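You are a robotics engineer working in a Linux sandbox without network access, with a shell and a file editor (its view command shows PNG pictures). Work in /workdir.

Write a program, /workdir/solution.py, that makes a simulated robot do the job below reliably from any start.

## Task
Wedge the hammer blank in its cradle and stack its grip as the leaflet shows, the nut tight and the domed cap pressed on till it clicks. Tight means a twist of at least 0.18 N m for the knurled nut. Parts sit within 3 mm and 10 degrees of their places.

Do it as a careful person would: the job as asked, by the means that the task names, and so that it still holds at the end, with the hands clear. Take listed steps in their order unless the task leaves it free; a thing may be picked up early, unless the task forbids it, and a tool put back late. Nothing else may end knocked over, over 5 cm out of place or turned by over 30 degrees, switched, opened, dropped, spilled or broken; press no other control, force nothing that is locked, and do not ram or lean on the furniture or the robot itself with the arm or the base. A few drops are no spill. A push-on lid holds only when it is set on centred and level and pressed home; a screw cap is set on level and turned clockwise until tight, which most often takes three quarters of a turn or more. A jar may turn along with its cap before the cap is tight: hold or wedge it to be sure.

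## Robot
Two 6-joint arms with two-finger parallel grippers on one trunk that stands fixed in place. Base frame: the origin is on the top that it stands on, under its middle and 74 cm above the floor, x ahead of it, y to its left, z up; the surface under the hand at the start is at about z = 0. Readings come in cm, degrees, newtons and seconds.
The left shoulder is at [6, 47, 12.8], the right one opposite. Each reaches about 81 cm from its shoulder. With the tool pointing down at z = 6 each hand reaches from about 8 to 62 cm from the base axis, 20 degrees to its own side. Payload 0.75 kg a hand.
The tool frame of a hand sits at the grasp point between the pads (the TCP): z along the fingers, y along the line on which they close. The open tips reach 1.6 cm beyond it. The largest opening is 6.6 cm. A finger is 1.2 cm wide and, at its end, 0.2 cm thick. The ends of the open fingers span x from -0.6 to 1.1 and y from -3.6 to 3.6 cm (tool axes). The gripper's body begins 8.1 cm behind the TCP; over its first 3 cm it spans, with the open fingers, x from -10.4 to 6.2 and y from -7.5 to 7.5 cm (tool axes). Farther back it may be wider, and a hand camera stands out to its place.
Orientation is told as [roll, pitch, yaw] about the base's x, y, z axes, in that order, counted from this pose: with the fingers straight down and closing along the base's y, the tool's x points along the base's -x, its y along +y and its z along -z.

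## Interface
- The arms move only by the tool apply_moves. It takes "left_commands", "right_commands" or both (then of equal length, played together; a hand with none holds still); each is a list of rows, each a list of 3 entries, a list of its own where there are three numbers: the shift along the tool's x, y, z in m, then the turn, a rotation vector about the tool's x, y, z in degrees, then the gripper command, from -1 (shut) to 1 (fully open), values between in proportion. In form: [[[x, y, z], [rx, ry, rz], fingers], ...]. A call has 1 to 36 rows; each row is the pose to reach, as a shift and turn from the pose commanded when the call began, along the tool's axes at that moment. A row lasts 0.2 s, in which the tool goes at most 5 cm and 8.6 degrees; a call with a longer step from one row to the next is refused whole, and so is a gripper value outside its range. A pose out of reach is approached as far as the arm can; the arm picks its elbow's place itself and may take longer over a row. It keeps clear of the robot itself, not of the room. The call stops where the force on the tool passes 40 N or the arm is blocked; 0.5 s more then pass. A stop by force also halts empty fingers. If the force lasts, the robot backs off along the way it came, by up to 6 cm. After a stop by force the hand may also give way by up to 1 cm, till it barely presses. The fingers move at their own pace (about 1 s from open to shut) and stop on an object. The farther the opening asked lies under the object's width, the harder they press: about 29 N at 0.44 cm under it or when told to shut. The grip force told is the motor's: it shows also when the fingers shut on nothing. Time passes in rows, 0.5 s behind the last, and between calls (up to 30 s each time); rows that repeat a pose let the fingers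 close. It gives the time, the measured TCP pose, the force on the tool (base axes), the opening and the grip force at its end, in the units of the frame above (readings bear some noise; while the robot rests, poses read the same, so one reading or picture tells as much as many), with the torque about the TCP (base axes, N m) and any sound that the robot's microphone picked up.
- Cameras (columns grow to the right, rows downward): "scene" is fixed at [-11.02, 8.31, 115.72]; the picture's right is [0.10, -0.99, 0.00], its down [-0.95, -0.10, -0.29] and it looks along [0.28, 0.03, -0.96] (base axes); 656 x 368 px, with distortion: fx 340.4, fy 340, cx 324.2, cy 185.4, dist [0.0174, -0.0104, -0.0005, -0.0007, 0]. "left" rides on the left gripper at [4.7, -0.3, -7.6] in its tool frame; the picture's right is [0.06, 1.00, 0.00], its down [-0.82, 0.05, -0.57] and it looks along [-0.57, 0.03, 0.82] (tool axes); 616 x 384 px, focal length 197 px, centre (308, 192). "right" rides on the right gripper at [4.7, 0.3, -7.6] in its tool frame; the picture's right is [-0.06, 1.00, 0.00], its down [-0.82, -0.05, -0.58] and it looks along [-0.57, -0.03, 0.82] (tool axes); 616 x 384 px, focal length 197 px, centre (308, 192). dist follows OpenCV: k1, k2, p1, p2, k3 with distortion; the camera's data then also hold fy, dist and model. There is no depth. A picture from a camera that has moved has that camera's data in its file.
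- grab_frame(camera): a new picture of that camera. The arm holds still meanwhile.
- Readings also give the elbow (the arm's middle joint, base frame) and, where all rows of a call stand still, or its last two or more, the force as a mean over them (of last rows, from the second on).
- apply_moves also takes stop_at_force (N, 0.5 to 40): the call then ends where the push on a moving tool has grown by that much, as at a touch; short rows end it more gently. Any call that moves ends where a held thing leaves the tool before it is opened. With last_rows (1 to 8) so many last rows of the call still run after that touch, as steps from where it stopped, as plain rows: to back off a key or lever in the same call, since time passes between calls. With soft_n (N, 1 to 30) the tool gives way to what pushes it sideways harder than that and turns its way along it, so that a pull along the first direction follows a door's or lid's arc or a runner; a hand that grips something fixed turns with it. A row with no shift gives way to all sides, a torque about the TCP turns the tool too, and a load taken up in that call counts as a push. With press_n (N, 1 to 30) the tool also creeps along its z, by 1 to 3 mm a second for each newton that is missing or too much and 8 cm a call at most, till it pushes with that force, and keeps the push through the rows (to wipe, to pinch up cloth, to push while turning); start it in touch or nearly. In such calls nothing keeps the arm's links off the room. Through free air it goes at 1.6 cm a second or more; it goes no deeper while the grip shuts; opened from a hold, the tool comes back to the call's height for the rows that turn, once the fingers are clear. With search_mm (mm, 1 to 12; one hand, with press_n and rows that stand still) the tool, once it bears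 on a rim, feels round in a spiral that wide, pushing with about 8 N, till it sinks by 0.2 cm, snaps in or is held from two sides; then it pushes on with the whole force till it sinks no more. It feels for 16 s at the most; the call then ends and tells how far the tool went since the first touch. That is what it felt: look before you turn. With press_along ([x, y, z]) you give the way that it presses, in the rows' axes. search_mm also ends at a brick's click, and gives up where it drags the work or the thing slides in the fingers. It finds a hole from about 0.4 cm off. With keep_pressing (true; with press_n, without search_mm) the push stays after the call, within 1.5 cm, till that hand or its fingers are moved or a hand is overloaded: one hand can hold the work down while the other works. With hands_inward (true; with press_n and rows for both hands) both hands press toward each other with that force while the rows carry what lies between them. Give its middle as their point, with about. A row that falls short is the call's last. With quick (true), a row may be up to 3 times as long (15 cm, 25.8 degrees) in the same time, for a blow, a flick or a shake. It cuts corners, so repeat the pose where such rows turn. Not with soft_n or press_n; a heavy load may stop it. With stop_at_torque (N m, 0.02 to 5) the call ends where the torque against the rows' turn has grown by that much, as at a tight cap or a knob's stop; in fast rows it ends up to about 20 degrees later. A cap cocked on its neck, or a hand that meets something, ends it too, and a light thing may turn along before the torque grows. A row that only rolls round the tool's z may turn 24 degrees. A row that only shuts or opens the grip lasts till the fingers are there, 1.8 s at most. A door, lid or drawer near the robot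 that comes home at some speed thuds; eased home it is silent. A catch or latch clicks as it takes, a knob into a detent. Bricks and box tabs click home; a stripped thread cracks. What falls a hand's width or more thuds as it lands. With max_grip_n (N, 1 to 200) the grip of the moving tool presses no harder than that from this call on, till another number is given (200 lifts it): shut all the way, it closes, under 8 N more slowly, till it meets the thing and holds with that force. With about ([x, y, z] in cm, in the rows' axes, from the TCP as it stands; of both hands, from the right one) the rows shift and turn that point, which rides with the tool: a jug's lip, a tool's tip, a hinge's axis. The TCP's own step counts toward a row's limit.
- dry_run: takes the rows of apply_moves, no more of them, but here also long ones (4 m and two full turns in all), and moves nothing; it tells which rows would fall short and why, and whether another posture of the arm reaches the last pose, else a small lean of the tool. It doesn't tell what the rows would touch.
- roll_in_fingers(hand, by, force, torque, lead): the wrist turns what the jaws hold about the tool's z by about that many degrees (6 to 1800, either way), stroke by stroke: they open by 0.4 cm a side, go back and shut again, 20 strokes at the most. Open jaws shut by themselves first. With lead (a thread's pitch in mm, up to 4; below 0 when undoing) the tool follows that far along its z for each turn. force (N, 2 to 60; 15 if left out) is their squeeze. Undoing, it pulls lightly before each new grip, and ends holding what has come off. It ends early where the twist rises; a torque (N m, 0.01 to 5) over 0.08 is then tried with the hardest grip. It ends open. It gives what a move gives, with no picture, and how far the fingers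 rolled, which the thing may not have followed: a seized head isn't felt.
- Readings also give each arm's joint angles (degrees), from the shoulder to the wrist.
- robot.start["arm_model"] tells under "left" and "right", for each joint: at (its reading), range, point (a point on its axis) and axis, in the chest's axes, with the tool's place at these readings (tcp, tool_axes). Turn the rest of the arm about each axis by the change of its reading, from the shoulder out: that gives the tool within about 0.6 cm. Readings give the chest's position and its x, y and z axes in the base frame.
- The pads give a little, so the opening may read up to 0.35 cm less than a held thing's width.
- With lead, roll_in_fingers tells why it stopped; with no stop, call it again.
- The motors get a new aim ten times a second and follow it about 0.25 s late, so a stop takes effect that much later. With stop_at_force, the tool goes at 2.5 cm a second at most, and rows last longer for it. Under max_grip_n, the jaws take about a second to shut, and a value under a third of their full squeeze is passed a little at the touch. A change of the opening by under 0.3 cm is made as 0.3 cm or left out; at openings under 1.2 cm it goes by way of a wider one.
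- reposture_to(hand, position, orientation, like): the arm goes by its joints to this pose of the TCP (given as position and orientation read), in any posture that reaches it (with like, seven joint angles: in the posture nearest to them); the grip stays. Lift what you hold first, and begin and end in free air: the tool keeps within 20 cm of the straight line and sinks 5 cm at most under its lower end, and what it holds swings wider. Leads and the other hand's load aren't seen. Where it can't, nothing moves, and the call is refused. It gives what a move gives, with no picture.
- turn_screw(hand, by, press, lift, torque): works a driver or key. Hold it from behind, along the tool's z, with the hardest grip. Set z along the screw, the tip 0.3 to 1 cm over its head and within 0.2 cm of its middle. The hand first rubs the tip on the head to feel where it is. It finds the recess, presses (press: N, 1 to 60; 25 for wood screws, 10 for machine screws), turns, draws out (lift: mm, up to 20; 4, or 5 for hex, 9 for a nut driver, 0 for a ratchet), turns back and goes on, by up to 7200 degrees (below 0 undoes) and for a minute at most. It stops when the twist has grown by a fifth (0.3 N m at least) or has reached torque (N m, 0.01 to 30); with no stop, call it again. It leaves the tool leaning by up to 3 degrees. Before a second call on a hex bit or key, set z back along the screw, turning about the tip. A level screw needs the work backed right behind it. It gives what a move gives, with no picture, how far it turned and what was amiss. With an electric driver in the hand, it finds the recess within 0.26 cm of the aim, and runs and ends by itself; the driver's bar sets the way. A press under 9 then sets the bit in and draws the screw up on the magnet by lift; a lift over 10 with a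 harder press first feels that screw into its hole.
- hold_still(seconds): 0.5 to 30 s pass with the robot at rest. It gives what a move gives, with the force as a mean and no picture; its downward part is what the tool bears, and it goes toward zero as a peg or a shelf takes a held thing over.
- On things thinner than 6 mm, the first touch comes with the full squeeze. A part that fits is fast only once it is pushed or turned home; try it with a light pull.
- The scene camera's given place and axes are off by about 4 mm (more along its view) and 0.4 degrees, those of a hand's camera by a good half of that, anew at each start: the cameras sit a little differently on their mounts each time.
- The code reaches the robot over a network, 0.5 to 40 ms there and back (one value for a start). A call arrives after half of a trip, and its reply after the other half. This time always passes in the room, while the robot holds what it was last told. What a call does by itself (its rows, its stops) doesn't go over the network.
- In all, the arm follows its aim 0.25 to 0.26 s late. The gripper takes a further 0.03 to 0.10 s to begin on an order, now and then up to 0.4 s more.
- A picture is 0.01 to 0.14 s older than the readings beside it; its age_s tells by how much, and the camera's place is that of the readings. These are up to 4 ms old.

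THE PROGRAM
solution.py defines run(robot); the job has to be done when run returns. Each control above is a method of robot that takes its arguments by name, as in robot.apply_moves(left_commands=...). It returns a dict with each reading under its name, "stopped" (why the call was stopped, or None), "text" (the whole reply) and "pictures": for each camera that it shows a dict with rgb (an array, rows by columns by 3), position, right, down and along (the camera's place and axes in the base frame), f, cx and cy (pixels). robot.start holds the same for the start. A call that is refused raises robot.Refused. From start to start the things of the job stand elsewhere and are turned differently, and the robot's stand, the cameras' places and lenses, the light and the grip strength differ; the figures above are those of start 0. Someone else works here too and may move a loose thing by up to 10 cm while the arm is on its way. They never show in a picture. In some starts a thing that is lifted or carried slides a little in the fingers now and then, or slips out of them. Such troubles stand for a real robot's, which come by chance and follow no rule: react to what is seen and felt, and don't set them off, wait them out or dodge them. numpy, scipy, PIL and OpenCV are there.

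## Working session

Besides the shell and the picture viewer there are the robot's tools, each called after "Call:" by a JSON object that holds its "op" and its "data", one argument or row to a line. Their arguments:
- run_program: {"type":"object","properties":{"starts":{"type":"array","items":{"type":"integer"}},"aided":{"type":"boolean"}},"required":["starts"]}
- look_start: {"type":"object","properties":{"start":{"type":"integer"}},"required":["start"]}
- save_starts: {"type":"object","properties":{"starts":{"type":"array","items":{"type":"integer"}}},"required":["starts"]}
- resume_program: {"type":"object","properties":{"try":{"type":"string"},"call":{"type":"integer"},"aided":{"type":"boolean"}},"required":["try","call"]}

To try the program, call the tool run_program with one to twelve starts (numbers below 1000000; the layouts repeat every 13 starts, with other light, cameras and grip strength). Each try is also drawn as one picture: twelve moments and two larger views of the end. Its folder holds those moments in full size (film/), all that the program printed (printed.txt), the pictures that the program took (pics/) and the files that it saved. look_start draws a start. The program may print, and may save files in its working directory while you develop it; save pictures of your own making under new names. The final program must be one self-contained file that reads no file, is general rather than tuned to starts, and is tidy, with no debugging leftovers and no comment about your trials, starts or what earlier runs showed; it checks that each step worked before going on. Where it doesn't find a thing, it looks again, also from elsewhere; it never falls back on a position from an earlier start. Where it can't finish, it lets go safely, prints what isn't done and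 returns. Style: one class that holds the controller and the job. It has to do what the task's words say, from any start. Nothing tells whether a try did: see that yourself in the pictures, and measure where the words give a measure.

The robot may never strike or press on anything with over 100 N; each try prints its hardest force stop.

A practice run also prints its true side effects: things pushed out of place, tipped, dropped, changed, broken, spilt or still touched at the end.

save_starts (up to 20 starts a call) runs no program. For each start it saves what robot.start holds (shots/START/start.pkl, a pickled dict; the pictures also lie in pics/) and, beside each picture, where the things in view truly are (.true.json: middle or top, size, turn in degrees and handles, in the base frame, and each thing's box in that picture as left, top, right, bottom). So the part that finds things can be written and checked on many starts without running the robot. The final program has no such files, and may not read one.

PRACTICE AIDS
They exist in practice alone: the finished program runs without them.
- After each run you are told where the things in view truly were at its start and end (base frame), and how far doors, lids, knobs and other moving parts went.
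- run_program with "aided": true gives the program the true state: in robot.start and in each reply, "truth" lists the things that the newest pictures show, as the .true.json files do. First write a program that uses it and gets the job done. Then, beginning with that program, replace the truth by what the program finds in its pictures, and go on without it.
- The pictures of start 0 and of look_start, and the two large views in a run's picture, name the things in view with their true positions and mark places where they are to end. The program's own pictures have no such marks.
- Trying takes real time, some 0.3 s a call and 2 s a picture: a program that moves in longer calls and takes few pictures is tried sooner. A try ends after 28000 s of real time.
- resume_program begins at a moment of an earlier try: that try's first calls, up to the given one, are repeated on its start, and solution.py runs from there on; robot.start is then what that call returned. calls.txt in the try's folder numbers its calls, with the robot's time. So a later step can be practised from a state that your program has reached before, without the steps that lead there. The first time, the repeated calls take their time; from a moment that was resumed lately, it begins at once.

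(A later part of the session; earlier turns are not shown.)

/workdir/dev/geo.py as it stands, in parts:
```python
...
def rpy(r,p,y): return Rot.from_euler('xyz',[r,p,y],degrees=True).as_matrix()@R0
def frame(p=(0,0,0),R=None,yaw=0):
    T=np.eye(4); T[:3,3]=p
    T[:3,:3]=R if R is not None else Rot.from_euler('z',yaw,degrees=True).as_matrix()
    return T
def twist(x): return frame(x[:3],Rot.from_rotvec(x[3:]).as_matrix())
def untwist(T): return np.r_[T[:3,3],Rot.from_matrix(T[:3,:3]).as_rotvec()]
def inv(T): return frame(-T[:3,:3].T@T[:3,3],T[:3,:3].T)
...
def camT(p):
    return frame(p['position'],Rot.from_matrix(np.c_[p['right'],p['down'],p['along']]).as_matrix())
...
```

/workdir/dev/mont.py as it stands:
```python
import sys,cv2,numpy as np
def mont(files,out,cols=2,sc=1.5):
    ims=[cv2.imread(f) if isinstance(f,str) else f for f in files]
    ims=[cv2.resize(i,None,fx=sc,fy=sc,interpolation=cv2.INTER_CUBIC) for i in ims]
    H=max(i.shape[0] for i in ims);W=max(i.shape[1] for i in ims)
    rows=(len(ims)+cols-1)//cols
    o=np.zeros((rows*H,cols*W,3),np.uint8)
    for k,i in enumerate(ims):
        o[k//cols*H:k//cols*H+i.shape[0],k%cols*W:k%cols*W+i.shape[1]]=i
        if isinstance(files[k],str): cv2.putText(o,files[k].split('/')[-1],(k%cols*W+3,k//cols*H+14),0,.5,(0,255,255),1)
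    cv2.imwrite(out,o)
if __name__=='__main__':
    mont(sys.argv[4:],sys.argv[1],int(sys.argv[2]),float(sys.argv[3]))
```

View /workdir/tmp/d.png

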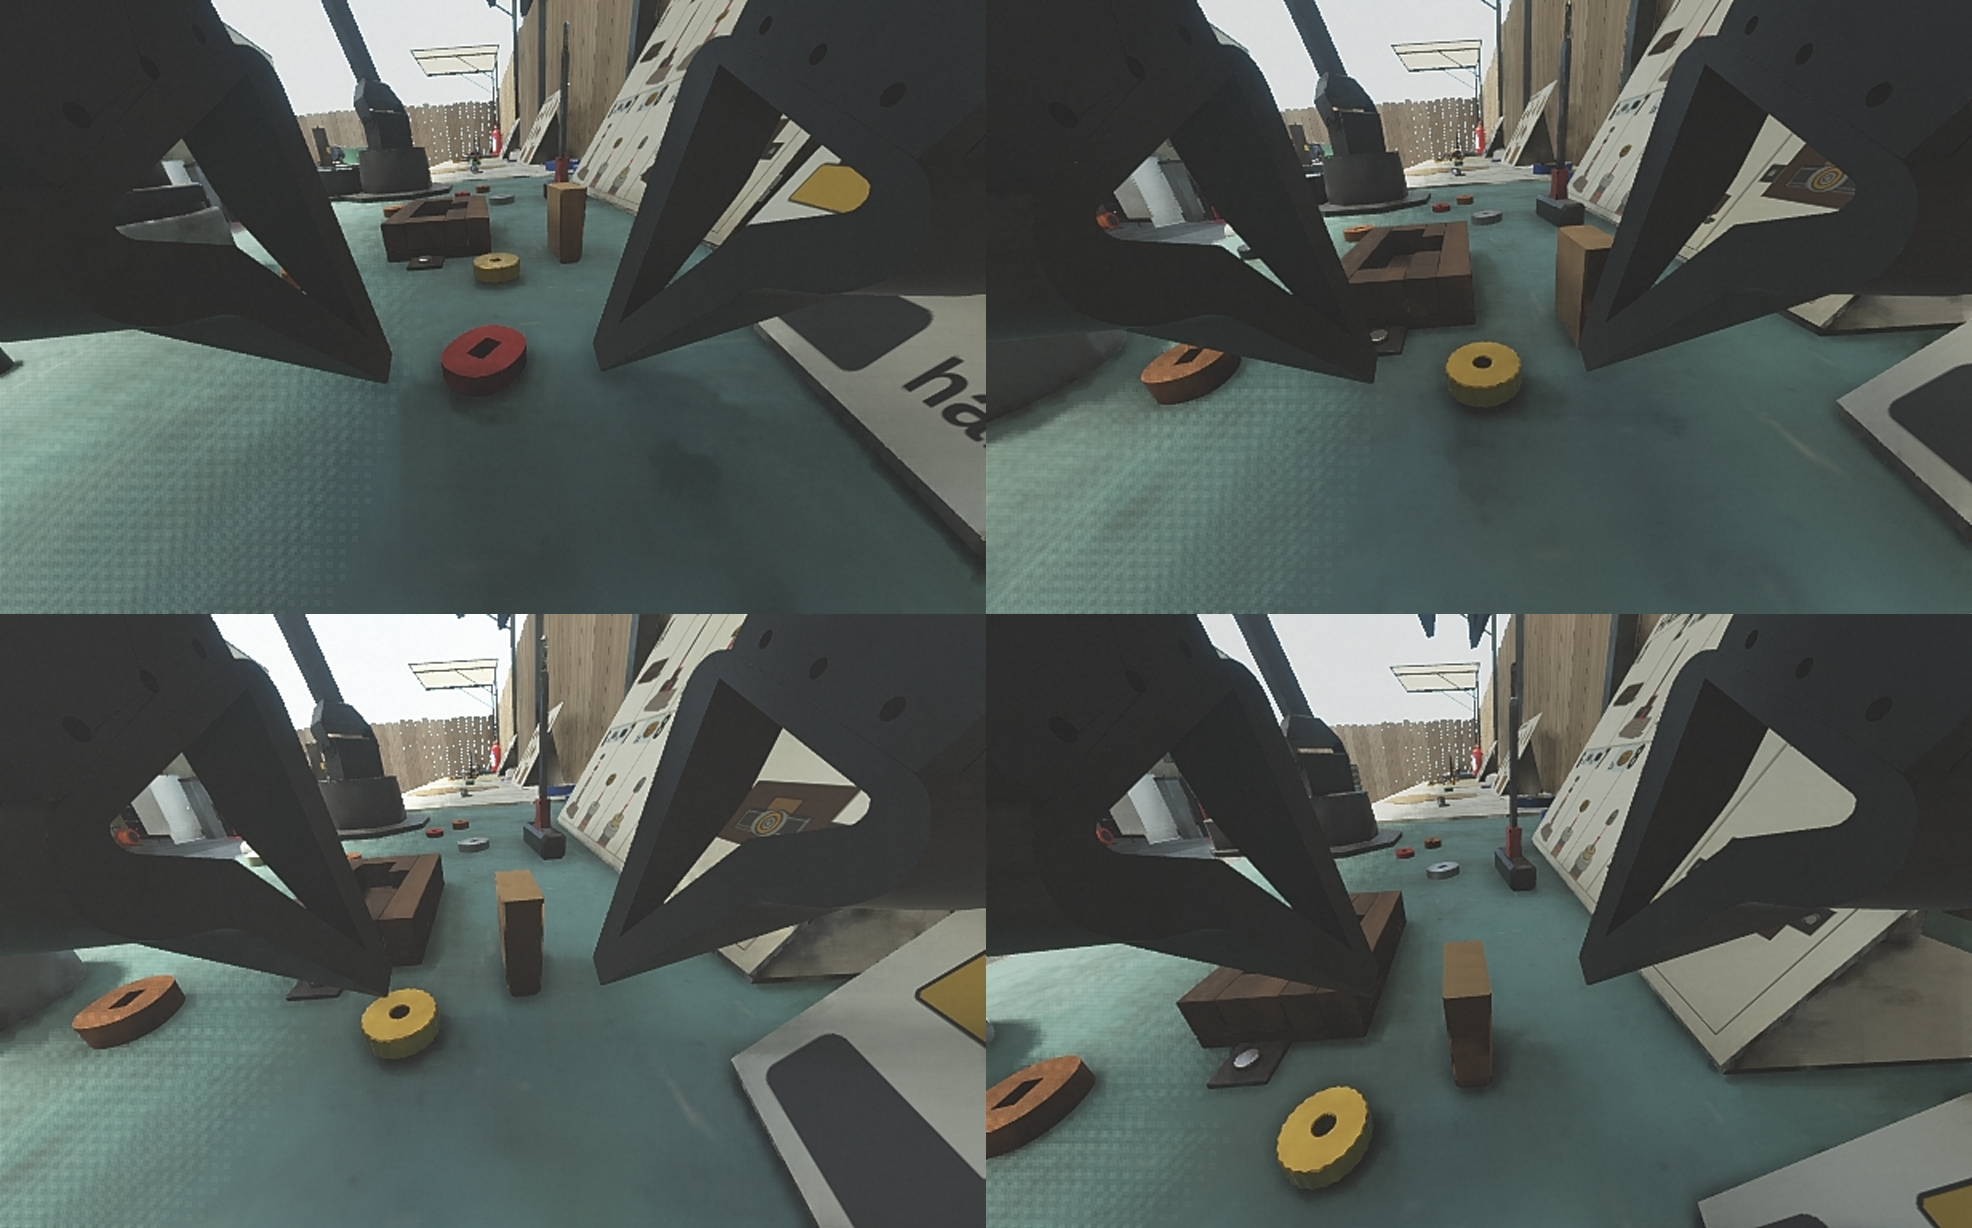

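```bash
cd /workdir; cat tmp/t3.py; cat tmp/t4.py; python3 -c "
import pickle,json
s=pickle.load(open('shots/0/start.pkl','rb'))
print(json.dumps(s['arm_model'])); print([k for k in s]); print(s['text'])
"; sed -n 20,50p runs/004_start0/printed.txt; tail -22 runs/004_start0/printed.txt | cut -c1-260
```

```text
import sys;sys.path.insert(0,'dev')
from ba import *
import geo
L,things,Ts=pickle.load(open('tmp/fit0.pkl','rb')); M=pickle.load(open('tmp/mask.pkl','rb'))
things=things+[dict(name='cradle',centre=[17.7,8.15,0],yaw=-89)]
def defaults(f): return {k:v.default for k,v in inspect.signature(f).parameters.items()}
FN={'cradle':cradle,'knurled nut':nut,'domed cap':cap,'oak wedge':wedge,'forged hammer blank':blank}
dims={n:defaults(f) for n,f in FN.items()}
for n,v in RING.items(): FN[n]=ring; dims[n]=dict(a=v[0],b=v[1],h=v[2],sa=1.36,sb=.76)
keys=[(n,k) for n in dims for k in dims[n]]
d0=np.array([dims[n][k] for n,k in keys]); p0=np.array([t['centre'][:2]+[t['yaw']] for t in things],float)
def build(d,p):
    D={n:{} for n in dims}
    for (n,k),v in zip(keys,d): D[n][k]=v
    S={n:FN[n](**D[n]) for n in D}
    return [(S[t['name']],frame([q[0],q[1],0],yaw=q[2])) for t,q in zip(things,p)]
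d=d0.copy();p=p0.copy();O=build(d,p)
use=[];TC=[]
for i,e in enumerate(L):
    Tc,n,q=fitcam(e['pic']['rgb'],O,camT(e['pic']),M[e['cam']])
    if n>200 and q>.55: use.append(i);TC.append(Tc)
print(use)
Kx=K.copy()
for R in [4,3,2.5,2,2,1.5]:
    O=build(d,p); ms=[]
    for i,Tc in zip(use,TC):
        V=visible(O,Tc,M[L[i]['cam']],K=Kx);P,D=world(O,V);uv,n=uvn(Tc,P,D,Kx);off,g=seek(L[i]['pic']['rgb'].astype(np.float32),uv,n,R)
        ms.append((V,n,uv+n*off[:,None],np.clip(g/15,0,1)))
    nd,npz=len(d),p.size
    def one(O,k,T,Kx):
        V,n,tg,w=ms[k]; P,_=world(O,V); return w*((proj(Kx,ap(inv(T),P))-tg)*n).sum(1)
    def allr(O,Kx): return np.concatenate([one(O,k,TC[k],Kx) for k in range(len(use))])
    r=allr(O,Kx); J=np.zeros((len(r),nd+npz+3+6*len(use)))
    for j in range(nd): e=d.copy();e[j]+=1e-3; J[:,j]=(allr(build(e,p),Kx)-r)/1e-3
    for j in range(npz):
        e=p.copy();e.flat[j]+=1e-3; O2=[(s,frame([q[0],q[1],0],yaw=q[2])) for (s,_),q in zip(O,e)]; J[:,nd+j]=(allr(O2,Kx)-r)/1e-3
    for j in range(3): J[:,nd+npz+j]=(allr(O,Kx+np.eye(3)[j]*1e-3)-r)/1e-3
    o=0
    for k in range(len(use)):
        r0=one(O,k,TC[k],Kx)
        for j in range(6): J[o:o+len(r0),nd+npz+3+6*k+j]=(one(O,k,TC[k]@twist(np.eye(6)[j]*1e-4),Kx)-r0)/1e-4
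        o+=len(r0)
    pw=np.r_[np.full(nd,1/.3),np.tile([1/.01,1/.01,1/.2],len(p)),[.1,.1,.1],np.full(6*len(use),.1)]; pw[nd+npz-3:nd+npz]=.1
    pr=np.r_[d-d0,(p-p0).ravel(),Kx-K,np.zeros(6*len(use))]
    x=np.zeros(J.shape[1])
    for it in range(6):
        w=1/(1+((r+J@x)/(R/4))**2); H=J.T@(J*w[:,None])+np.diag(pw**2)
        x=-np.linalg.solve(H,J.T@(w*r)+pw**2*pr)
    d+=x[:nd];p+=x[nd:nd+npz].reshape(-1,3);Kx+=x[nd+npz:nd+npz+3]
    TC=[T@twist(x[nd+npz+3+6*k:][:6]) for k,T in enumerate(TC)]
    print(R,np.median(abs(r)),Kx)
sd=np.sqrt(np.diag(np.linalg.inv(H)))
for n in dims: print(n,{k:(round(float(v),3),round(float(s),2)) for (m,k),v,s in zip(keys,d,sd) if m==n})
print(p-p0,p[-1])
pickle.dump((use,TC,d,p,keys,Kx),open('tmp/ba.pkl','wb'))
for i,Tc in zip(use,TC):
    T0=camT(L[i]['pic']);e=untwist(inv(T0)@Tc); print(i,L[i]['cam'],e[:3],np.degrees(e[3:]))
O=build(d,p);out=[]
for i in [7,17,26,30,33,39]:
    if i not in use: continue
    im=cv2.resize(L[i]['pic']['rgb'][:,:,::-1],None,fx=3,fy=3)
    for sh,T in O: draw(im,Kx,inv(TC[use.index(i)])@T,sh,3)
    out.append(im[:900,600:1250])
mont(out,'tmp/a.png',3,1)
import sys;sys.path.insert(0,'dev')
from ba import *
_,things,_=pickle.load(open('tmp/fit0.pkl','rb')); M=pickle.load(open('tmp/mask.pkl','rb'))
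L=[d for d in pickle.load(open('runs/004_start0/log.pkl','rb')) if d['tag']=='s']
O=[(shape_of(t['name']),frame(t['centre'][:2]+[0],yaw=t['yaw'])) for t in things]+[(cradle(),frame([18,8,0],yaw=-90))]
E=None
np.set_printoptions(precision=2,suppress=True,linewidth=200,floatmode='fixed')
for i,d in enumerate(L):
    T0=camT(d['pic']); Tt=frame(d['rd']['left_position'],rpy(*d['rd']['left_orientation']))
    Tc,n,q=fitcam(d['pic']['rgb'],O,T0 if E is None else T0@E,M['left'],E is None); Tc,n,q=fitcam(d['pic']['rgb'],O,Tc,M['left'],False); E=inv(T0)@Tc
    Tt2=Tc@inv(T0)@Tt
    if i<26 or i%3==0 or i>73: print(i,round(q,2),d['cmd']['left'][:3,3],Tt[:3,3],Tt2[:3,3]-Tt[:3,3],np.degrees(Rot.from_matrix(Tt2[:3,:3]@Tt[:3,:3].T).as_rotvec()),d['rd']['left_wrist_force'],d['rd']['time'])
{"left": {"at": [15.01, -18.04, 0.0, 104.57, -0.03, 94.57, 14.85], "range": [[-175.0, 175.0], [-104.0, 70.0], [0.0, 0.0], [2.0, 178.0], [-175.0, 175.0], [-105.0, 126.0], [-175.0, 175.0]], "point": [[6.0, 47.0, -4.8], [6.0, 47.0, 0.0], [6.0, 47.0, 0.0], [2.49, 47.94, 30.37], [21.78, 42.77, 31.59], [31.42, 40.18, 32.19], [31.23, 40.24, 21.72]], "axis": [[0.0, 0.0, -1.0], [0.2591, 0.9659, 0.0], [0.0, 0.0, 0.0], [0.2591, 0.9659, 0.0], [-0.9641, 0.2586, -0.0606], [0.259, 0.9659, 0.0006], [0.0182, -0.0055, 0.9998]], "slides": [false, false, false, false, false, false, false], "tcp": [31.06, 40.29, 12.22], "tool_axes": [[-0.9998, 0.002, 0.0174], [0.0021, 1.0, 0.0054], [-0.0174, 0.0055, -0.9998]]}, "right": {"at": [0.07, -3.69, 0.0, 99.3, -0.1, 85.51, -0.27], "range": [[-175.0, 175.0], [-104.0, 70.0], [0.0, 0.0], [2.0, 178.0], [-175.0, 175.0], [-105.0, 126.0], [-175.0, 175.0]], "point": [[6.0, -47.0, -4.8], [6.0, -47.0, 0.0], [6.0, -47.0, 0.0], [10.01, -47.0, 30.32], [29.92, -46.97, 28.37], [39.87, -46.96, 27.39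], [39.66, -46.98, 16.92]], "axis": [[0.0, 0.0, 1.0], [-0.0012, 1.0, 0.0], [0.0, 0.0, 0.0], [-0.0012, 1.0, 0.0], [0.9952, 0.0012, -0.0978], [-0.0013, 1.0, -0.0018], [-0.0196, -0.0018, -0.9998]], "slides": [false, false, false, false, false, false, false], "tcp": [39.49, -47.0, 7.42], "tool_axes": [[-0.9998, -0.0051, 0.0188], [-0.0052, 1.0, -0.0017], [-0.0188, -0.0018, -0.9998]]}}
['stopped', 'text', 'time', 'left_position', 'left_orientation', 'left_wrist_force', 'left_moment', 'left_grip_width', 'left_grip_force', 'left_joint angles', 'left_elbow', 'right_position', 'right_orientation', 'right_wrist_force', 'right_moment', 'right_grip_width', 'right_grip_force', 'right_joint angles', 'right_elbow', 'chest position', 'chest axes', 'pictures', 'arm_model']
time: 0.0
left_position: [31.05, 40.28, 25.04]
left_orientation: [0.3, 1.0, -0.1]
left_wrist_force: [-0.7, 0.3, -0.1]
left_moment: [0.01, -0.03, 0.0]
left_grip_width: 6.59
left_grip_force: 0.1
left_joint angles: [15.0, -18.0, 0.0, 104.6, 0.0, 94.6, 14.8]
left_elbow: [2.52, 47.91, 43.18]
right_position: [39.48, -47.0, 20.22]
right_orientation: [-0.1, 1.1, 0.3]
right_wrist_force: [-0.6, -0.2, -0.4]
right_moment: [-0.04, 0.06, 0.02]
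right_grip_width: 6.59
right_grip_force: 0.0
right_joint angles: [0.1, -3.7, 0.0, 99.3, -0.1, 85.5, -0.3]
right_elbow: [10.01, -47.0, 43.1]
chest position: [0.01, -0.01, 12.81]
chest axes: [[1.0, 0.0, 0.0], [0.0, 1.0, 0.0], [0.0, 0.0, 1.0]]
left cmd [17.  8. 21.] -> [17.29, 7.95, 19.87] [-0.5, 1.6, -90.1] [3.2, -8.4, 2.6] [73.9, 10.4, 0.0, 82.3, 0.0, 89.0, -16.2] 6.59 None t 18.4
left cmd [16.8  8.  21. ] -> [17.08, 7.9, 19.87] [-0.5, 1.6, -90.0] [4.0, -7.3, 1.2] [74.2, 10.4, 0.0, 82.3, 0.0, 89.0, -15.9] 6.59 None t 19.2
left cmd [17.2  8.  21. ] -> [17.05, 7.94, 19.91] [-0.5, 1.5, -90.0] [1.6, -8.3, 2.3] [74.2, 10.2, 0.0, 82.4, 0.0, 89.0, -15.9] 6.59 None t 20.0
left cmd [17.6  8.  21. ] -> [17.33, 8.05, 19.91] [-0.5, 1.7, -89.9] [-2.1, 0.0, -2.4] [73.8, 10.2, 0.0, 82.4, 0.0, 89.1, -16.2] 6.59 None t 20.8
left cmd [18.  8. 21.] -> [17.72, 8.17, 20.0] [-0.5, 1.6, -90.0] [-2.8, 4.5, -2.0] [73.2, 10.2, 0.0, 82.3, 0.0, 89.2, -16.8] 6.59 None t 21.6
left cmd [18.4  8.  21. ] -> [18.12, 8.24, 20.08] [-0.5, 1.4, -90.0] [-2.0, 6.1, -3.6] [72.6, 10.2, 0.0, 82.1, 0.0, 89.2, -17.4] 6.59 None t 22.4
left cmd [18.8  8.  21. ] -> [18.46, 8.29, 20.12] [-0.4, 1.3, -89.9] [-3.4, 7.8, -2.7] [72.1, 10.2, 0.0, 82.0, 0.0, 89.2, -17.8] 6.59 None t 23.2
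left cmd [18.4  8.  21. ] -> [18.47, 8.26, 20.13] [-0.4, 1.2, -89.9] [-1.3, 2.6, -0.5] [72.1, 10.2, 0.0, 82.0, 0.0, 89.2, -17.8] 6.59 None t 24.0
left cmd [18.  8. 21.] -> [18.13, 8.15, 20.16] [-0.4, 1.2, -90.1] [1.1, -0.9, -0.1] [72.6, 10.2, 0.0, 81.9, 0.0, 89.2, -17.5] 6.59 None t 24.8
left cmd [18.   8.2 21. ] -> [18.15, 8.22, 20.05] [-0.5, 1.4, -90.1] [2.7, -7.2, 2.9] [72.6, 10.2, 0.0, 82.1, 0.0, 89.1, -17.5] 6.59 None t 25.6
left cmd [18.   8.4 21. ] -> [18.08, 8.31, 19.91] [-0.5, 1.6, -90.1] [3.0, -8.8, 1.3] [72.6, 10.2, 0.0, 82.6, 0.0, 89.0, -17.5] 6.59 None t 26.3
left cmd [18.   8.6 21. ] -> [18.05, 8.44, 19.87] [-0.5, 1.6, -90.1] [2.3, -8.9, 2.5] [72.6, 9.9, 0.0, 83.0, 0.0, 88.8, -17.5] 6.59 None t 27.1
left cmd [18.   8.8 21. ] -> [17.98, 8.66, 19.92] [-0.5, 1.5, -90.1] [1.9, -8.5, 2.3] [72.6, 9.4, 0.0, 83.6, 0.0, 88.7, -17.5] 6.59 None t 27.9
left cmd [18.  9. 21.] -> [17.96, 8.73, 19.89] [-0.5, 1.5, -90.1] [2.3, -9.1, 3.2] [72.6, 9.2, 0.0, 83.9, 0.0, 88.6, -17.5] 6.59 None t 28.7
left cmd [18.   9.2 21. ] -> [17.89, 8.95, 19.92] [-0.5, 1.5, -90.1] [1.7, -8.8, 2.9] [72.6, 8.8, 0.0, 84.4, 0.0, 88.4, -17.5] 6.59 None t 29.5
left cmd [18.  9. 21.] -> [17.89, 8.95, 19.92] [-0.5, 1.5, -90.0] [1.4, -4.4, 0.4] [72.6, 8.8, 0.0, 84.4, 0.0, 88.4, -17.5] 6.59 None t 30.3
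left cmd [18.   8.8 21. ] -> [17.89, 8.98, 19.93] [-0.5, 1.5, -90.0] [-0.6, 2.4, -2.7] [72.6, 8.8, 0.0, 84.4, 0.0, 88.5, -17.5] 6.59 None t 31.1
left cmd [18.   8.6 21. ] -> [17.92, 8.89, 20.14] [-0.4, 1.2, -90.0] [-1.7, 7.1, -4.0] [72.6, 8.8, 0.0, 84.0, 0.0, 88.6, -17.5] 6.59 None t 31.9
left cmd [18.   8.4 21. ] -> [17.96, 8.72, 20.17] [-0.4, 1.1, -90.0] [-1.5, 7.5, -3.9] [72.6, 9.0, 0.0, 83.6, 0.0, 88.7, -17.5] 6.59 None t 32.7
left cmd [18.   8.2 21. ] -> [18.02, 8.56, 20.23] [-0.4, 1.1, -90.0] [-0.5, 7.2, -2.8] [72.6, 9.3, 0.0, 83.1, 0.0, 88.8, -17.5] 6.59 None t 33.5
left cmd [18.  8. 21.] -> [18.07, 8.36, 20.24] [-0.4, 1.2, -90.0] [-0.6, 8.4, -3.4] [72.6, 9.8, 0.0, 82.5, 0.0, 89.0, -17.4] 6.59 None t 34.2
left cmd [18.   7.8 21. ] -> [18.13, 8.22, 20.23] [-0.4, 1.2, -90.0] [-1.8, 7.2, -2.7] [72.6, 10.0, 0.0, 82.1, 0.0, 89.2, -17.4] 6.59 None t 35.0
left cmd [18.   7.6 21. ] -> [18.08, 8.0, 20.21] [-0.4, 1.2, -90.0] [-1.7, 7.3, -2.8] [72.8, 10.5, 0.0, 81.5, 0.0, 89.3, -17.3] 6.59 None t 35.8
left cmd [18.   7.4 21. ] -> [18.07, 7.77, 20.23] [-0.4, 1.1, -90.0] [-1.2, 7.6, -3.8] [72.9, 10.8, 0.0, 80.9, 0.0, 89.5, -17.2] 6.59 None t 36.6
left cmd [18.   7.2 21. ] -> [18.12, 7.52, 20.25] [-0.4, 1.1, -90.0] [-1.5, 8.3, -2.9] [72.9, 11.3, 0.0, 80.2, 0.0, 89.7, -17.2] 6.59 None t 37.4
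left cmd [18.  7. 21.] -> [18.09, 7.4, 20.11] [-0.4, 1.3, -90.0] [-1.8, 7.7, -3.3] [73.0, 11.6, 0.0, 80.1, 0.0, 89.7, -17.1] 6.59 None t 38.2
left cmd [18.   6.8 21. ] -> [18.06, 7.16, 20.11] [-0.4, 1.2, -90.0] [-1.3, 8.2, -2.4] [73.1, 12.0, 0.0, 79.6, 0.0, 89.7, -16.9] 6.59 None t 39.0
left cmd [18.   7.2 21. ] -> [18.06, 7.16, 20.12] [-0.4, 1.2, -90.1] [1.7, -4.0, 2.1] [73.1, 12.0, 0.0, 79.5, 0.0, 89.7, -16.9] 6.59 None t 39.8
left cmd [18.   7.6 21. ] -> [17.98, 7.43, 19.82] [-0.5, 1.6, -90.1] [1.8, -9.6, 2.4] [73.1, 11.8, 0.0, 80.5, 0.0, 89.5, -16.9] 6.59 None t 40.6
left cmd [18.  8. 21.] -> [17.85, 7.82, 19.88] [-0.5, 1.6, -90.1] [2.3, -9.1, 2.7] [73.1, 11.0, 0.0, 81.5, 0.0, 89.2, -16.9] 6.59 None t 41.4
left cmd [18.   8.4 21. ] -> [17.9, 8.11, 19.91] [-0.5, 1.6, -90.0] [1.5, -9.0, 1.8] [73.0, 10.4, 0.0, 82.2, 0.0, 89.1, -17.1] 6.59 None t 42.3
left cmd [18.   8.  20.6] -> [17.93, 8.35, 19.54] [-0.5, 1.4, -90.0] [-1.2, 5.6, -3.7] [72.8, 9.9, 0.0, 83.6, 0.0, 88.1, -17.2] 6.59 None t 60.6
left cmd [18.  8. 21.] -> [17.95, 8.35, 19.96] [-0.5, 1.4, -90.0] [-1.3, 5.2, -4.0] [72.8, 9.9, 0.0, 82.8, 0.0, 88.8, -17.2] 6.59 None t 61.4
left cmd [18.   8.  21.4] -> [17.95, 8.32, 20.4] [-0.5, 1.4, -90.0] [-3.2, 5.3, -3.0] [72.8, 9.9, 0.0, 82.0, 0.0, 89.7, -17.2] 6.59 None t 62.2
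left cmd [18.   8.  21.8] -> [17.96, 8.31, 20.71] [-0.5, 1.4, -90.0] [-2.1, 6.1, -2.4] [72.8, 9.9, 0.0, 81.3, 0.0, 90.3, -17.2] 6.59 None t 63.0
left cmd [18.   8.  21.4] -> [18.0, 8.13, 20.77] [-0.3, 0.9, -90.0] [-0.1, 0.6, 1.2] [72.8, 9.9, 0.0, 81.2, 0.0, 89.9, -17.2] 6.59 None t 63.8
left cmd [18.  8. 21.] -> [18.03, 8.05, 20.55] [-0.2, 0.6, -90.0] [0.6, -0.7, 3.6] [72.8, 9.9, 0.0, 81.7, 0.0, 89.1, -17.2] 6.59 None t 64.6
left cmd [20 16 22] -> [19.97, 15.99, 21.49] [-0.5, -53.6, -89.8] [2.8, -3.8, 1.5] [46.7, -26.6, 0.0, 134.0, 54.7, 42.9, -75.3] 6.59 None t 72.4
['time: 73.4', 'left_position: [19.91, 15.96, 21.49]', 'left_orientation: [-1.0, -53.9, -89.3]', 'left_wrist_force: [3.5, -4.9, 2.5]'] None [36.08, -44.17, 17.35] [-0.2, 1.3, 0.2]
right cmd [ 30 -38   8] -> [30.2, -38.18, 8.16] [0.0, 0.5, 29.2] [1.6, -0.2, 2.4] [20.1, -11.0, 0.0, 131.6, -0.1, 60.0, -9.0] 6.59 None t 74.9
right cmd [ 22 -20  10] -> [21.61, -20.47, 9.53] [0.0, 1.1, 59.8] [-2.2, -6.1, -0.9] [59.6, -2.9, 0.0, 119.8, 0.0, 64.3, -0.2] 6.59 None t 76.9
right cmd [20 -3 14] -> [20.05, -3.48, 13.26] [0.4, 1.4, 89.3] [-3.0, -9.1, -1.8] [72.1, 21.9, 0.0, 78.1, 0.0, 81.6, -17.2] 6.59 None t 78.7
right cmd [20 -3 14] -> [20.05, -3.44, 13.27] [0.4, 1.4, 89.6] [-2.3, -5.9, -0.3] [72.1, 21.9, 0.0, 78.0, 0.0, 81.5, -17.5] 6.59 None t 79.5
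right cmd [20 -3 14] -> [20.03, -3.41, 13.26] [1.2, 0.6, 134.4] [-2.8, -8.3, -2.2] [72.1, 21.9, 0.0, 78.0, 0.0, 81.4, -62.3] 6.59 None t 81.5
right cmd [20 -3 14] -> [20.04, -3.35, 13.2] [1.3, -0.4, 179.4] [-2.3, -7.4, -1.6] [72.2, 22.1, 0.0, 78.0, 0.0, 81.3, -107.3] 6.59 None t 83.4
right cmd [20 -3 14] -> [20.0, -3.34, 13.2] [-0.6, 1.3, 45.4] [-1.5, -5.0, -1.1] [72.2, 22.1, 0.0, 77.9, 0.1, 81.5, 26.8] 6.59 None t 88.0
right cmd [20 -3 14] -> [20.06, -3.3, 13.19] [-1.2, 0.3, 0.5] [-1.0, -4.0, 0.1] [72.2, 22.1, 0.0, 77.9, -0.1, 81.3, 71.7] 6.59 None t 90.0
right cmd [20 -3 14] -> [20.07, -3.17, 13.17] [-1.0, 0.3, 0.0] [0.1, 0.2, 0.5] [72.2, 22.1, 0.0, 77.9, 0.0, 81.0, 72.1] 0.0 None t 92.6
right cmd [20 -3 14] -> [20.09, -3.19, 13.16] [0.2, 1.1, 89.3] [0.0, -3.1, 0.4] [72.2, 22.2, 0.0, 77.9, -0.1, 81.1, -17.2] 0.0 None t 95.9
right cmd [20  3 22] -> [19.76, 3.06, 21.56] [-0.4, -78.8, 90.8] [0.1, 0.9, 3.4] [65.5, 5.1, 0.0, 118.8, 128.9, 32.0, -138.9] 0.0 None t 98.8
right cmd [20  3 22] -> [19.72, 3.04, 21.53] [-0.1, -79.2, 90.6] [-0.4, 1.4, 3.1] [65.4, 5.2, 0.0, 119.0, 129.7, 32.7, -139.7] 3.31 None t 101.0
right cmd [20  3 22] -> [19.85, 3.05, 21.48] [2.1, -79.4, 88.1] [-1.0, -1.0, 2.8] [65.4, 5.3, 0.0, 119.1, 130.5, 32.8, -139.9] 6.59 None t 103.3
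{'stopped': None, 'text': 'right hand would fall short: row 6, 7, 8, 9 (row 6: the arm would meet the other arm; short by 5.2 cm and 0.0 degrees; no clear posture reaches the last pose from here)', 'right hand would fall short': 'row 6, 7, 8, 9 (row 6: the arm
```

```bash
cd /workdir; cat > dev/kin.py <<'EOF'
from geo import *
SH={'left':np.array([6,47,12.8]),'right':np.array([6,-47,12.8])}
def Ry(a): c,s=np.cos(a),np.sin(a); return np.array([[c,0,s],[0,1,0],[-s,0,c]])
def Rz(a): c,s=np.cos(a),np.sin(a); return np.array([[c,-s,0],[s,c,0],[0,0,1]])
def canon(h,q):
    k=-1 if h=='left' else 1
    return np.radians([k*q[0],q[1],q[3],k*q[4],q[5],k*q[6]])
def fk(h,a):
    R=Rz(a[0])@Ry(a[1]); p=SH[h]+R@[5.95,0,30]; R=R@Ry(a[2]); p=p+R@[0,0,30]
    R=R@Rz(a[3])@Ry(a[4])@Rz(a[5]); return frame(p+R@[0,0,20],R)
def ikn(h,T,a):
    a=a.copy()
    for i in range(8):
        F=fk(h,a); e=untwist(inv(F)@T)
        J=np.array([untwist(inv(F)@fk(h,a+1e-5*d))/1e-5 for d in np.eye(6)]).T
        a+=np.linalg.solve(J,e)
    return a
EOF
cat > tmp/t6.py <<'EOF'
import sys;sys.path.insert(0,'dev')
from ba import *
from kin import *
L,things,Ts=pickle.load(open('tmp/fit0.pkl','rb'))
use,TC,d,p,keys,Kx=pickle.load(open('tmp/ba.pkl','rb'))
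np.set_printoptions(precision=2,suppress=True,linewidth=200,floatmode='fixed')
D=[]
for i,Tc in zip(use,TC):
    e=L[i];h=e['cam']
    if 'rd' not in e: continue
    rd=e['rd']; Tt=frame(rd[h+'_position'],rpy(*rd[h+'_orientation'])); a=canon(h,rd[h+'_joint angles'])
    T0=camT(e['pic']); Tt2=Tc@inv(T0)@Tt
    a1=ikn(h,Tt,a); a2=ikn(h,Tt2,a1)
    print(i,h[0],np.degrees(a).round(0),'fk',np.linalg.norm(fk(h,a)[:3,3]-Tt[:3,3]).round(2),'dq',np.degrees(a2-a1),'dp',Tt2[:3,3]-Tt[:3,3])
    D.append((h,a1,Tc,inv(Tt)@T0))
pickle.dump(D,open('tmp/cal.pkl','wb'))
EOF
python3 tmp/t6.py
```

```text
(no output)
```

```bash
cd /workdir; python3 - <<'EOF'
import pickle,sys
sys.path.insert(0,'dev')
L,things,Ts=pickle.load(open('tmp/fit0.pkl','rb'))
print(len(L),L[0].keys(), L[0]['pic'].keys())
print(pickle.load(open('tmp/ba.pkl','rb'))[0])
EOF
grep -c grab runs/002_start0/calls.txt runs/003_start0/calls.txt; cat runs/002_start0/printed.txt | cut -c1-200| head -40; cat runs/003_start0/pics/003_left.json
```

```text
40 dict_keys(['stopped', 'text', 'taken', 'truth', 'pic', 'cam', 'tag']) dict_keys(['position', 'right', 'down', 'along', 'f', 'cx', 'cy', 'age_s', 'rgb'])
[0, 6, 8, 9, 10, 11, 12, 13, 14, 15, 16, 17, 22, 25, 26, 27, 29, 30, 31, 32, 33, 34, 35, 36, 37, 38, 39]
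runs/002_start0/calls.txt:19
runs/003_start0/calls.txt:22
['Refused', 'start']
left to [25 40 32] -> [25.11, 40.08, 31.51] [0.2, 0.6, -0.1] [0.2, 0.4, -3.7] 6.59 None t 1.5
0.897381067276001 dict_keys(['stopped', 'text', 'time', 'left_position', 'left_orientation', 'left_wrist_force', 'left_moment', 'left_grip_width', 'left_grip_force', 'left_joint angles', 'left_elbow',
left_position: [25.11, 40.08, 31.51]
left_orientation: [0.2, 0.6, -0.1]
left_wrist_force: [0.2, 0.4, -3.7]
left_moment: [-0.12, -0.08, -0.1]
left_grip_width: 6.59
left_grip_force: 0.1
left_joint angles: [19.9, -26.4, 0.0, 98.6, 0.0, 108.4, 19.8]
left_elbow: [-1.51, 49.7, 42.3]
right_position: [39.47, -47.0, 20.22]
right_orientation: [-0.1, 1.1, 0.3]
right_wrist_force: [0.0, 0.5, 0.2]
right_moment: [-0.03, -0.05, -0.01]
right_grip_width: 6.59
right_grip_force: 0.1
right_joint angles: [0.1, -3.7, 0.0, 99.3, -0.1, 85.5, -0.3]
right_elbow: [10.01, -47.0, 43.1]
left joints allow a turn about the tool's z of: [190.0, -150.0]
chest position: [0.01, -0.01, 12.81]
chest axes: [[1.0, 0.0, 0.0], [0.0, 1.0, 0.0], [0.0, 0.0, 1.0]] <class 'dict'> []
0.4194495677947998 dict_keys(['stopped', 'text', 'taken', 'truth', 'pic', 'cam', 'tag']) taken
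left to [22 26 32] -> [21.93, 26.06, 32.69] [-0.2, -35.8, 0.1] [0.5, 0.0, 3.0] 6.59 None t 3.5
left to [30 25 34] -> [29.61, 24.92, 33.49] [0.9, -35.2, -0.2] [-4.1, 2.7, -4.9] 6.59 None t 4.9
left to [30 12 34] -> [30.29, 12.02, 34.0] [0.4, -34.7, -0.6] [-1.4, 7.5, -5.6] 6.59 None t 6.7
left to [32 12 27] -> [31.9, 11.45, 26.75] [0.4, -34.6, -0.7] [3.2, -8.1, 3.5] 6.59 None t 8.1
left to [32  4 27] -> [32.3, 4.41, 27.46] [-0.5, -35.2, 1.2] [-3.4, 9.7, -4.6] 6.59 None t 9.5
left to [30  6 19] -> [30.28, 6.01, 18.45] [0.9, -35.2, -0.5] [3.9, -9.1, 2.2] 6.59 None t 10.9
left to [22  8 12] -> [21.75, 7.72, 12.35] [-0.8, -0.3, -0.1] [2.4, -6.5, 1.7] 6.59 None t 12.9
left to [22  8  7] -> [22.02, 7.84, 7.63] [-0.1, -0.7, -70.1] [-0.4, -1.0, 3.1] 6.59 None t 15.7
left to [22  8 30] -> [22.1, 8.16, 29.4] [0.1, 0.7, -70.0] [-3.7, 8.8, -6.8] 6.59 None t 18.1
left to [25 35 30] -> [25.01, 34.7, 29.99] [-0.4, -0.5, -70.2] [3.0, -3.0, 3.0] 6.59 None t 20.9
right to [ 25 -40  30] -> [24.94, -40.22, 29.6] [-0.4, 0.6, 0.1] [0.7, -1.2, -3.7] 6.59 None t 23.1
right to [ 25 -20  25] -> [25.09, -34.29, 28.8] [-0.6, -8.7, -0.9] [-0.8, 2.0, -1.1] 6.59 stopped in row 4 (right hand): the arm was blocked; the commanded pose is now the measured one t 24.4
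right to [ 22 -15  12] -> [22.36, -15.37, 12.15] [-0.6, 0.2, 69.3] [-2.9, -5.7, -1.0] 6.59 None t 27.4
right to [ 22.6 -20.9   5. ] -> [22.55, -20.17, 4.84] [0.2, 0.1, 70.5] [2.5, 5.2, -0.7] 6.59 None t 29.0
right to [22.6 -3.   5. ] -> [22.78, -3.65, 5.37] [-0.2, -0.1, 70.1] [-2.8, -7.9, -0.5] 6.59 None t 31.0
right to [27.5 -1.   8. ] -> [27.21, -0.8, 7.07] [0.0, -14.0, 69.8] [2.8, 7.0, -1.5] 6.59 None t 32.4
right to [20  5  8] -> [20.43, 4.64, 8.9] [-0.2, -15.5, 70.1] [-3.0, -9.8, -0.8] 6.59 None t 34.0
{"position": [30.44, 27.47, 29.34], "right": [-0.0549, 0.9979, -0.0332], "down": [0.499, 0.0562, 0.8647], "along": [0.8648, 0.031, -0.5011], "f": 196.9, "cx": 308.0, "cy": 192.0, "age_s": 0.037}
```

```bash
cd /workdir; cat >> dev/kin.py <<'EOF'
def ik(h,T,flip=False):
    w=T[:3,3]-20*T[:3,2]-SH[h]; a0=np.arctan2(w[1],w[0]); r=np.hypot(w[0],w[1]); d=np.hypot(r,w[2])
    U=np.hypot(5.95,30); b=np.arctan2(5.95,30)
    c=np.clip((d*d-U*U-900)/(60*U),-1,1); e=np.arccos(c)
    q1=np.arctan2(r,w[2])-np.arctan2(30*np.sin(e),U+30*c)-b; q3=e+b
    M=(Rz(a0)@Ry(q1+q3)).T@T[:3,:3]
    s=-1 if flip else 1
    return np.array([a0,q1,q3,np.arctan2(s*M[1,2],s*M[0,2]),s*np.arccos(M[2,2]),np.arctan2(s*M[2,1],-s*M[2,0])])
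EOF
cat > tmp/t6.py <<'EOF'
import sys;sys.path.insert(0,'dev')
from ba import *
from kin import *
L,things,Ts=pickle.load(open('tmp/fit0.pkl','rb'))
use,TC,d,p,keys,Kx=pickle.load(open('tmp/ba.pkl','rb'))
np.set_printoptions(precision=2,suppress=True,linewidth=200,floatmode='fixed')
s=pickle.load(open('shots/0/start.pkl','rb'))
MT={h:inv(frame(s[h+'_position'],rpy(*s[h+'_orientation'])))@camT(s['pictures'][h]) for h in SH}
print([untwist(MT[h]) for h in SH])
D=[]
for i,Tc in zip(use,TC):
    e=L[i];h=e['cam']
    T0=camT(e['pic']); Tt=T0@inv(MT[h]); Tt2=Tc@inv(MT[h])
    a1=ik(h,Tt); a2=ikn(h,Tt2,a1)
    print(i,h[0],np.degrees(a1).round(0),'dq',np.degrees(a2-a1),'dp',Tt2[:3,3]-Tt[:3,3])
    D.append((h,a1,Tc))
pickle.dump((D,MT),open('tmp/cal.pkl','wb'))
EOF
python3 tmp/t6.py
```

```text
[array([ 4.69, -0.24, -7.65, -0.49, -0.46,  1.46]), array([ 4.69,  0.29, -7.54, -0.47, -0.50,  1.57])]
0 l [-20.00 -26.00  99.00   0.00 108.00 -20.00] dq [-1.24  1.04 -1.09  2.31  1.40 -1.24] dp [0.17 0.27 0.19]
6 l [-73.00  15.00  85.00  35.00  72.00 -81.00] dq [-0.69  1.05 -1.45  2.35  1.94 -0.65] dp [ 0.24 -0.14  0.39]
8 l [-68.00  17.00  96.00  -0.00  66.00   3.00] dq [-0.46  0.86 -1.25  2.35  1.86 -0.75] dp [ 0.38  0.18 -0.02]
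9 l [-68.00  15.00  57.00  -0.00 109.00   3.00] dq [-0.51  1.46 -2.07  2.32  2.16 -0.59] dp [ 0.37  0.10 -0.03]
10 l [-32.00 -24.00  99.00  -1.00 104.00  38.00] dq [-0.88  1.06 -1.01  2.22  1.31 -1.00] dp [0.29 0.29 0.10]
11 r [ 20.00 -28.00 103.00  -0.00 105.00  20.00] dq [-0.43  1.55 -0.95 -0.21  1.55  0.15] dp [ 0.19 -0.17 -0.06]
12 r [ 39.00 -28.00 105.00  -6.00  96.00  39.00] dq [-0.98  1.46 -1.09 -0.23  1.69 -0.44] dp [ 0.32 -0.34 -0.03]
13 r [ 63.00   3.00 107.00  -1.00  70.00  -6.00] dq [-0.74  0.70 -0.82 -0.48  2.14 -0.04] dp [ 0.40 -0.57 -0.02]
14 r [ 58.00   3.00 123.00   0.00  54.00 -13.00] dq [-0.90  0.79 -1.00 -0.36  2.27 -0.21] dp [ 0.37 -0.52 -0.00]
15 r [69.00 27.00 86.00 -0.00 67.00 -1.00] dq [-0.64  0.57 -1.03 -0.51  2.57  0.10] dp [ 0.49 -0.63  0.05]
16 r [65.00 25.00 86.00  2.00 55.00 -6.00] dq [-0.60  0.64 -1.10 -0.33  2.56  0.09] dp [ 0.40 -0.58 -0.15]
17 r [75.00 28.00 78.00 -2.00 58.00  5.00] dq [-0.65  0.65 -1.08 -0.25  2.58 -0.06] dp [ 0.56 -0.57 -0.19]
22 l [-62.00  23.00  87.00  20.00  62.00 -71.00] dq [-0.14 -1.16  0.88  1.16 -0.43  0.46] dp [0.09 0.23 0.63]
25 l [-70.00  12.00 103.00   5.00  80.00  19.00] dq [-0.47  0.87 -1.14  2.35  1.63 -0.74] dp [0.53 0.11 0.15]
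26 l [-75.00  24.00  82.00   4.00  89.00  15.00] dq [-0.45  0.98 -1.41  2.35  1.87 -0.64] dp [0.49 0.09 0.11]
27 l [-85.00 -21.00 127.00  47.00  75.00 -99.00] dq [-0.09  0.78 -0.86  2.08  1.18 -0.31] dp [ 0.53 -0.16  0.65]
29 l [ -69.00  -10.00  134.00   56.00   52.00 -104.00] dq [-0.40  0.70 -0.77  2.22  1.34 -0.63] dp [ 0.47 -0.25  0.54]
30 l [ -65.00   -4.00  137.00   51.00   43.00 -104.00] dq [-0.33  0.73 -1.12  1.68  1.69 -0.22] dp [ 0.55 -0.23  0.44]
31 l [-22.00 -23.00 118.00 -31.00  66.00  61.00] dq [-1.01  0.90 -1.02  2.39  1.32 -1.09] dp [-0.09  0.08 -0.33]
32 l [-11.00 -18.00 124.00 -48.00  67.00  91.00] dq [-0.92  0.72 -0.85  2.20  1.21 -0.95] dp [-0.35 -0.03 -0.38]
33 l [ -7.00 -11.00 136.00 -55.00  58.00 110.00] dq [-0.91  0.73 -0.88  2.12  1.22 -0.97] dp [-0.44 -0.19 -0.25]
34 l [-12.00  -4.00 138.00 -50.00  47.00 108.00] dq [-0.80  0.60 -0.92  2.22  1.38 -1.07] dp [-0.38 -0.20 -0.13]
35 r [ 44.00  -9.00 147.00  48.00  23.00 -77.00] dq [-1.00  0.93 -1.05 -0.36  2.51 -0.10] dp [-0.01  0.04 -0.09]
36 r [ 56.00   6.00 131.00  43.00  24.00 -71.00] dq [-0.98  0.59 -0.91 -0.60  2.70  0.15] dp [ 0.02 -0.20 -0.11]
37 r [ 63.00  15.00 114.00  30.00  27.00 -50.00] dq [-0.82  0.51 -0.86 -0.39  2.64  0.11] dp [ 0.15 -0.39 -0.22]
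38 r [ 58.00  17.00 108.00  30.00  32.00 -55.00] dq [-0.72  0.56 -0.97 -0.51  2.64  0.29] dp [ 0.12 -0.37 -0.20]
39 r [ 59.00  20.00 100.00  25.00  37.00 -49.00] dq [-0.65  0.59 -1.07 -0.49  2.66  0.30] dp [ 0.18 -0.40 -0.22]
```

```bash
cd /workdir; cat > tmp/t7.py <<'EOF'
import sys;sys.path.insert(0,'dev')
from ba import *
from kin import *
D,MT=pickle.load(open('tmp/cal.pkl','rb'))
np.set_printoptions(precision=2,suppress=True,linewidth=200,floatmode='fixed')
def fk2(h,a,x):
    # x: 0-5 offsets,6-11 mount,12-17 base,18-21 lengths,22-24 flex
    a=a+x[:6]
    f=a[1]+a[2]; t=(Ry(f)@Rz(a[3])@Ry(a[4]))[:,2]
    g3=np.sin(f)*1+t[0]*.3; g1=np.sin(a[1]+.2)*1.5+g3; g5=-(Ry(f)@Rz(a[3])@Ry(a[4]))[2,0]
    a=a+[0,x[22]*g1,x[23]*g3,0,x[24]*g5,0]
    R=Rz(a[0])@Ry(a[1]); p=R@[5.95+x[18],0,30+x[19]]; R=R@Ry(a[2]); p=p+R@[0,0,30+x[20]]
    R=R@Rz(a[3])@Ry(a[4])@Rz(a[5]); return frame(SH[h])@twist(x[12:18])@frame(p+R@[0,0,20+x[21]],R)
r_=np.radians
for h in SH:
  S=[d for d in D if d[0]==h and abs(np.degrees(d[1][0])+62)>1]
  for name,sg in [('off',[r_(2)]*6+[1e-5]*19),('off+mount',[r_(2)]*6+[.2]*3+[r_(.3)]*3+[1e-5]*13),('+base',[r_(2)]*6+[.2]*3+[r_(.3)]*3+[.3]*3+[r_(.5)]*3+[1e-5]*7),('+len',[r_(2)]*6+[.2]*3+[r_(.3)]*3+[1e-5]*6+[.3]*4+[1e-5]*3),('+flex',[r_(2)]*6+[.2]*3+[r_(.3)]*3+[1e-5]*10+[r_(1)]*3),('all',[r_(2)]*6+[.2]*3+[r_(.3)]*3+[.3]*3+[r_(.5)]*3+[.3]*4+[r_(1)]*3)]:
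    sg=np.array(sg)
    def res(z):
        x=z*sg
        return np.r_[np.concatenate([untwist(inv(fk2(h,a,x)@MT[h]@twist(x[6:12]))@Tc)/[.04,.04,.04,r_(.1),r_(.1),r_(.1)] for _,a,Tc in S]),z]
    r=least_squares(res,np.zeros(25),loss='soft_l1'); x=r.x*sg; e=r.fun[:-25].reshape(-1,6)*[.04,.04,.04,.1,.1,.1]
    print(h,name,'rms',np.sqrt((e**2).mean(0)),'\n   off',np.degrees(x[:6]),'mount',x[6:9],np.degrees(x[9:12]),'base',x[12:15],np.degrees(x[15:18]),'len',x[18:22],'flex',np.degrees(x[22:]))
EOF
python3 tmp/t7.py
```

```text
left off rms [0.10 0.09 0.10 0.11 0.12 0.07] 
   off [-0.54  0.80 -0.97  2.22  1.57 -0.69] mount [-0.00  0.00  0.00] [0.00 0.00 0.00] base [ 0.00 -0.00  0.00] [ 0.00 -0.00 -0.00] len [0.00 0.00 0.00 0.00] flex [-0.00  0.00 -0.00]
left off+mount rms [0.11 0.07 0.07 0.10 0.09 0.05] 
   off [-0.59  0.72 -0.84  2.16  1.52 -0.72] mount [0.01 0.09 0.07] [0.05 0.11 0.05] base [ 0.00 -0.00  0.00] [ 0.00  0.00 -0.00] len [0.00 0.00 0.00 0.00] flex [-0.00  0.00  0.00]
left +base rms [0.03 0.03 0.03 0.09 0.09 0.05] 
   off [-0.65  0.25 -0.31  2.08  1.44 -0.83] mount [-0.02  0.12 -0.11] [-0.02  0.08  0.04] base [ 0.33 -0.19 -0.09] [ 0.13 -0.07 -0.04] len [ 0.00  0.00 -0.00 -0.00] flex [ 0.00 -0.00  0.00]
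left +len rms [0.10 0.05 0.07 0.10 0.09 0.06] 
   off [-0.59  0.46 -0.51  2.16  1.46 -0.72] mount [0.02 0.04 0.06] [0.03 0.11 0.05] base [ 0.00 -0.00  0.00] [ 0.00 -0.00 -0.00] len [0.06 0.13 0.14 0.06] flex [-0.00  0.00  0.00]
left +flex rms [0.11 0.06 0.06 0.12 0.09 0.05] 
   off [-0.60  0.83 -1.12  2.15  1.49 -0.72] mount [0.01 0.09 0.07] [0.06 0.11 0.05] base [ 0.00 -0.00  0.00] [ 0.00 -0.00 -0.00] len [0.00 0.00 0.00 0.00] flex [-0.10  0.31 -0.16]
left all rms [0.03 0.03 0.03 0.08 0.08 0.06] 
   off [-0.69  0.10 -0.12  2.08  1.46 -0.86] mount [-0.03  0.06 -0.02] [-0.02  0.10  0.05] base [ 0.37 -0.19 -0.11] [ 0.12 -0.05 -0.04] len [ 0.01  0.01  0.00 -0.12] flex [ 0.07 -0.13  0.14]
right off rms [0.14 0.10 0.21 0.10 0.09 0.12] 
   off [-0.70  0.64 -0.91 -0.32  2.38  0.00] mount [ 0.00  0.00 -0.00] [0.00 0.00 0.00] base [ 0.00 -0.00  0.00] [ 0.00  0.00 -0.00] len [ 0.00  0.00  0.00 -0.00] flex [-0.00 -0.00  0.00]
right off+mount rms [0.15 0.07 0.16 0.05 0.10 0.06] 
   off [-0.51  0.71 -0.48 -0.33  1.97  0.10] mount [-0.14  0.29 -0.09] [-0.09  0.02  0.04] base [ 0.00 -0.00 -0.00] [ 0.00  0.00 -0.00] len [-0.00 -0.00  0.00 -0.00] flex [-0.00 -0.00  0.00]
right +base rms [0.01 0.02 0.02 0.03 0.04 0.05] 
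   off [ 0.07  0.14  0.03 -0.20  2.06  0.68] mount [ 0.14  0.03 -0.00] [ 0.08 -0.09 -0.07] base [ 0.85  0.02 -0.05] [ 0.15 -0.19  0.00] len [-0.00 -0.00  0.00 -0.00] flex [-0.00 -0.00  0.00]
right +len rms [0.15 0.05 0.14 0.04 0.08 0.07] 
   off [-0.40  0.34 -0.32 -0.30  2.07  0.21] mount [-0.23  0.26  0.02] [ 0.03 -0.03  0.02] base [0.00 0.00 0.00] [ 0.00  0.00 -0.00] len [-0.01 -0.22  0.15 -0.21] flex [-0.00 -0.00  0.00]
right +flex rms [0.10 0.05 0.10 0.12 0.13 0.06] 
   off [-0.55  1.33 -0.87 -0.38  1.93  0.13] mount [-0.10  0.19 -0.10] [-0.04  0.04  0.05] base [ 0.00 -0.00  0.00] [-0.00 -0.00 -0.00] len [-0.00 -0.00  0.00 -0.00] flex [-0.37  0.22  0.75]
right all rms [0.01 0.02 0.02 0.03 0.04 0.04] 
   off [ 0.04  0.25 -0.08 -0.17  2.05  0.63] mount [0.11 0.03 0.02] [ 0.03 -0.05 -0.04] base [0.79 0.01 0.02] [ 0.11 -0.25  0.00] len [ 0.01 -0.02  0.03 -0.00] flex [-0.08  0.19  0.03]
```

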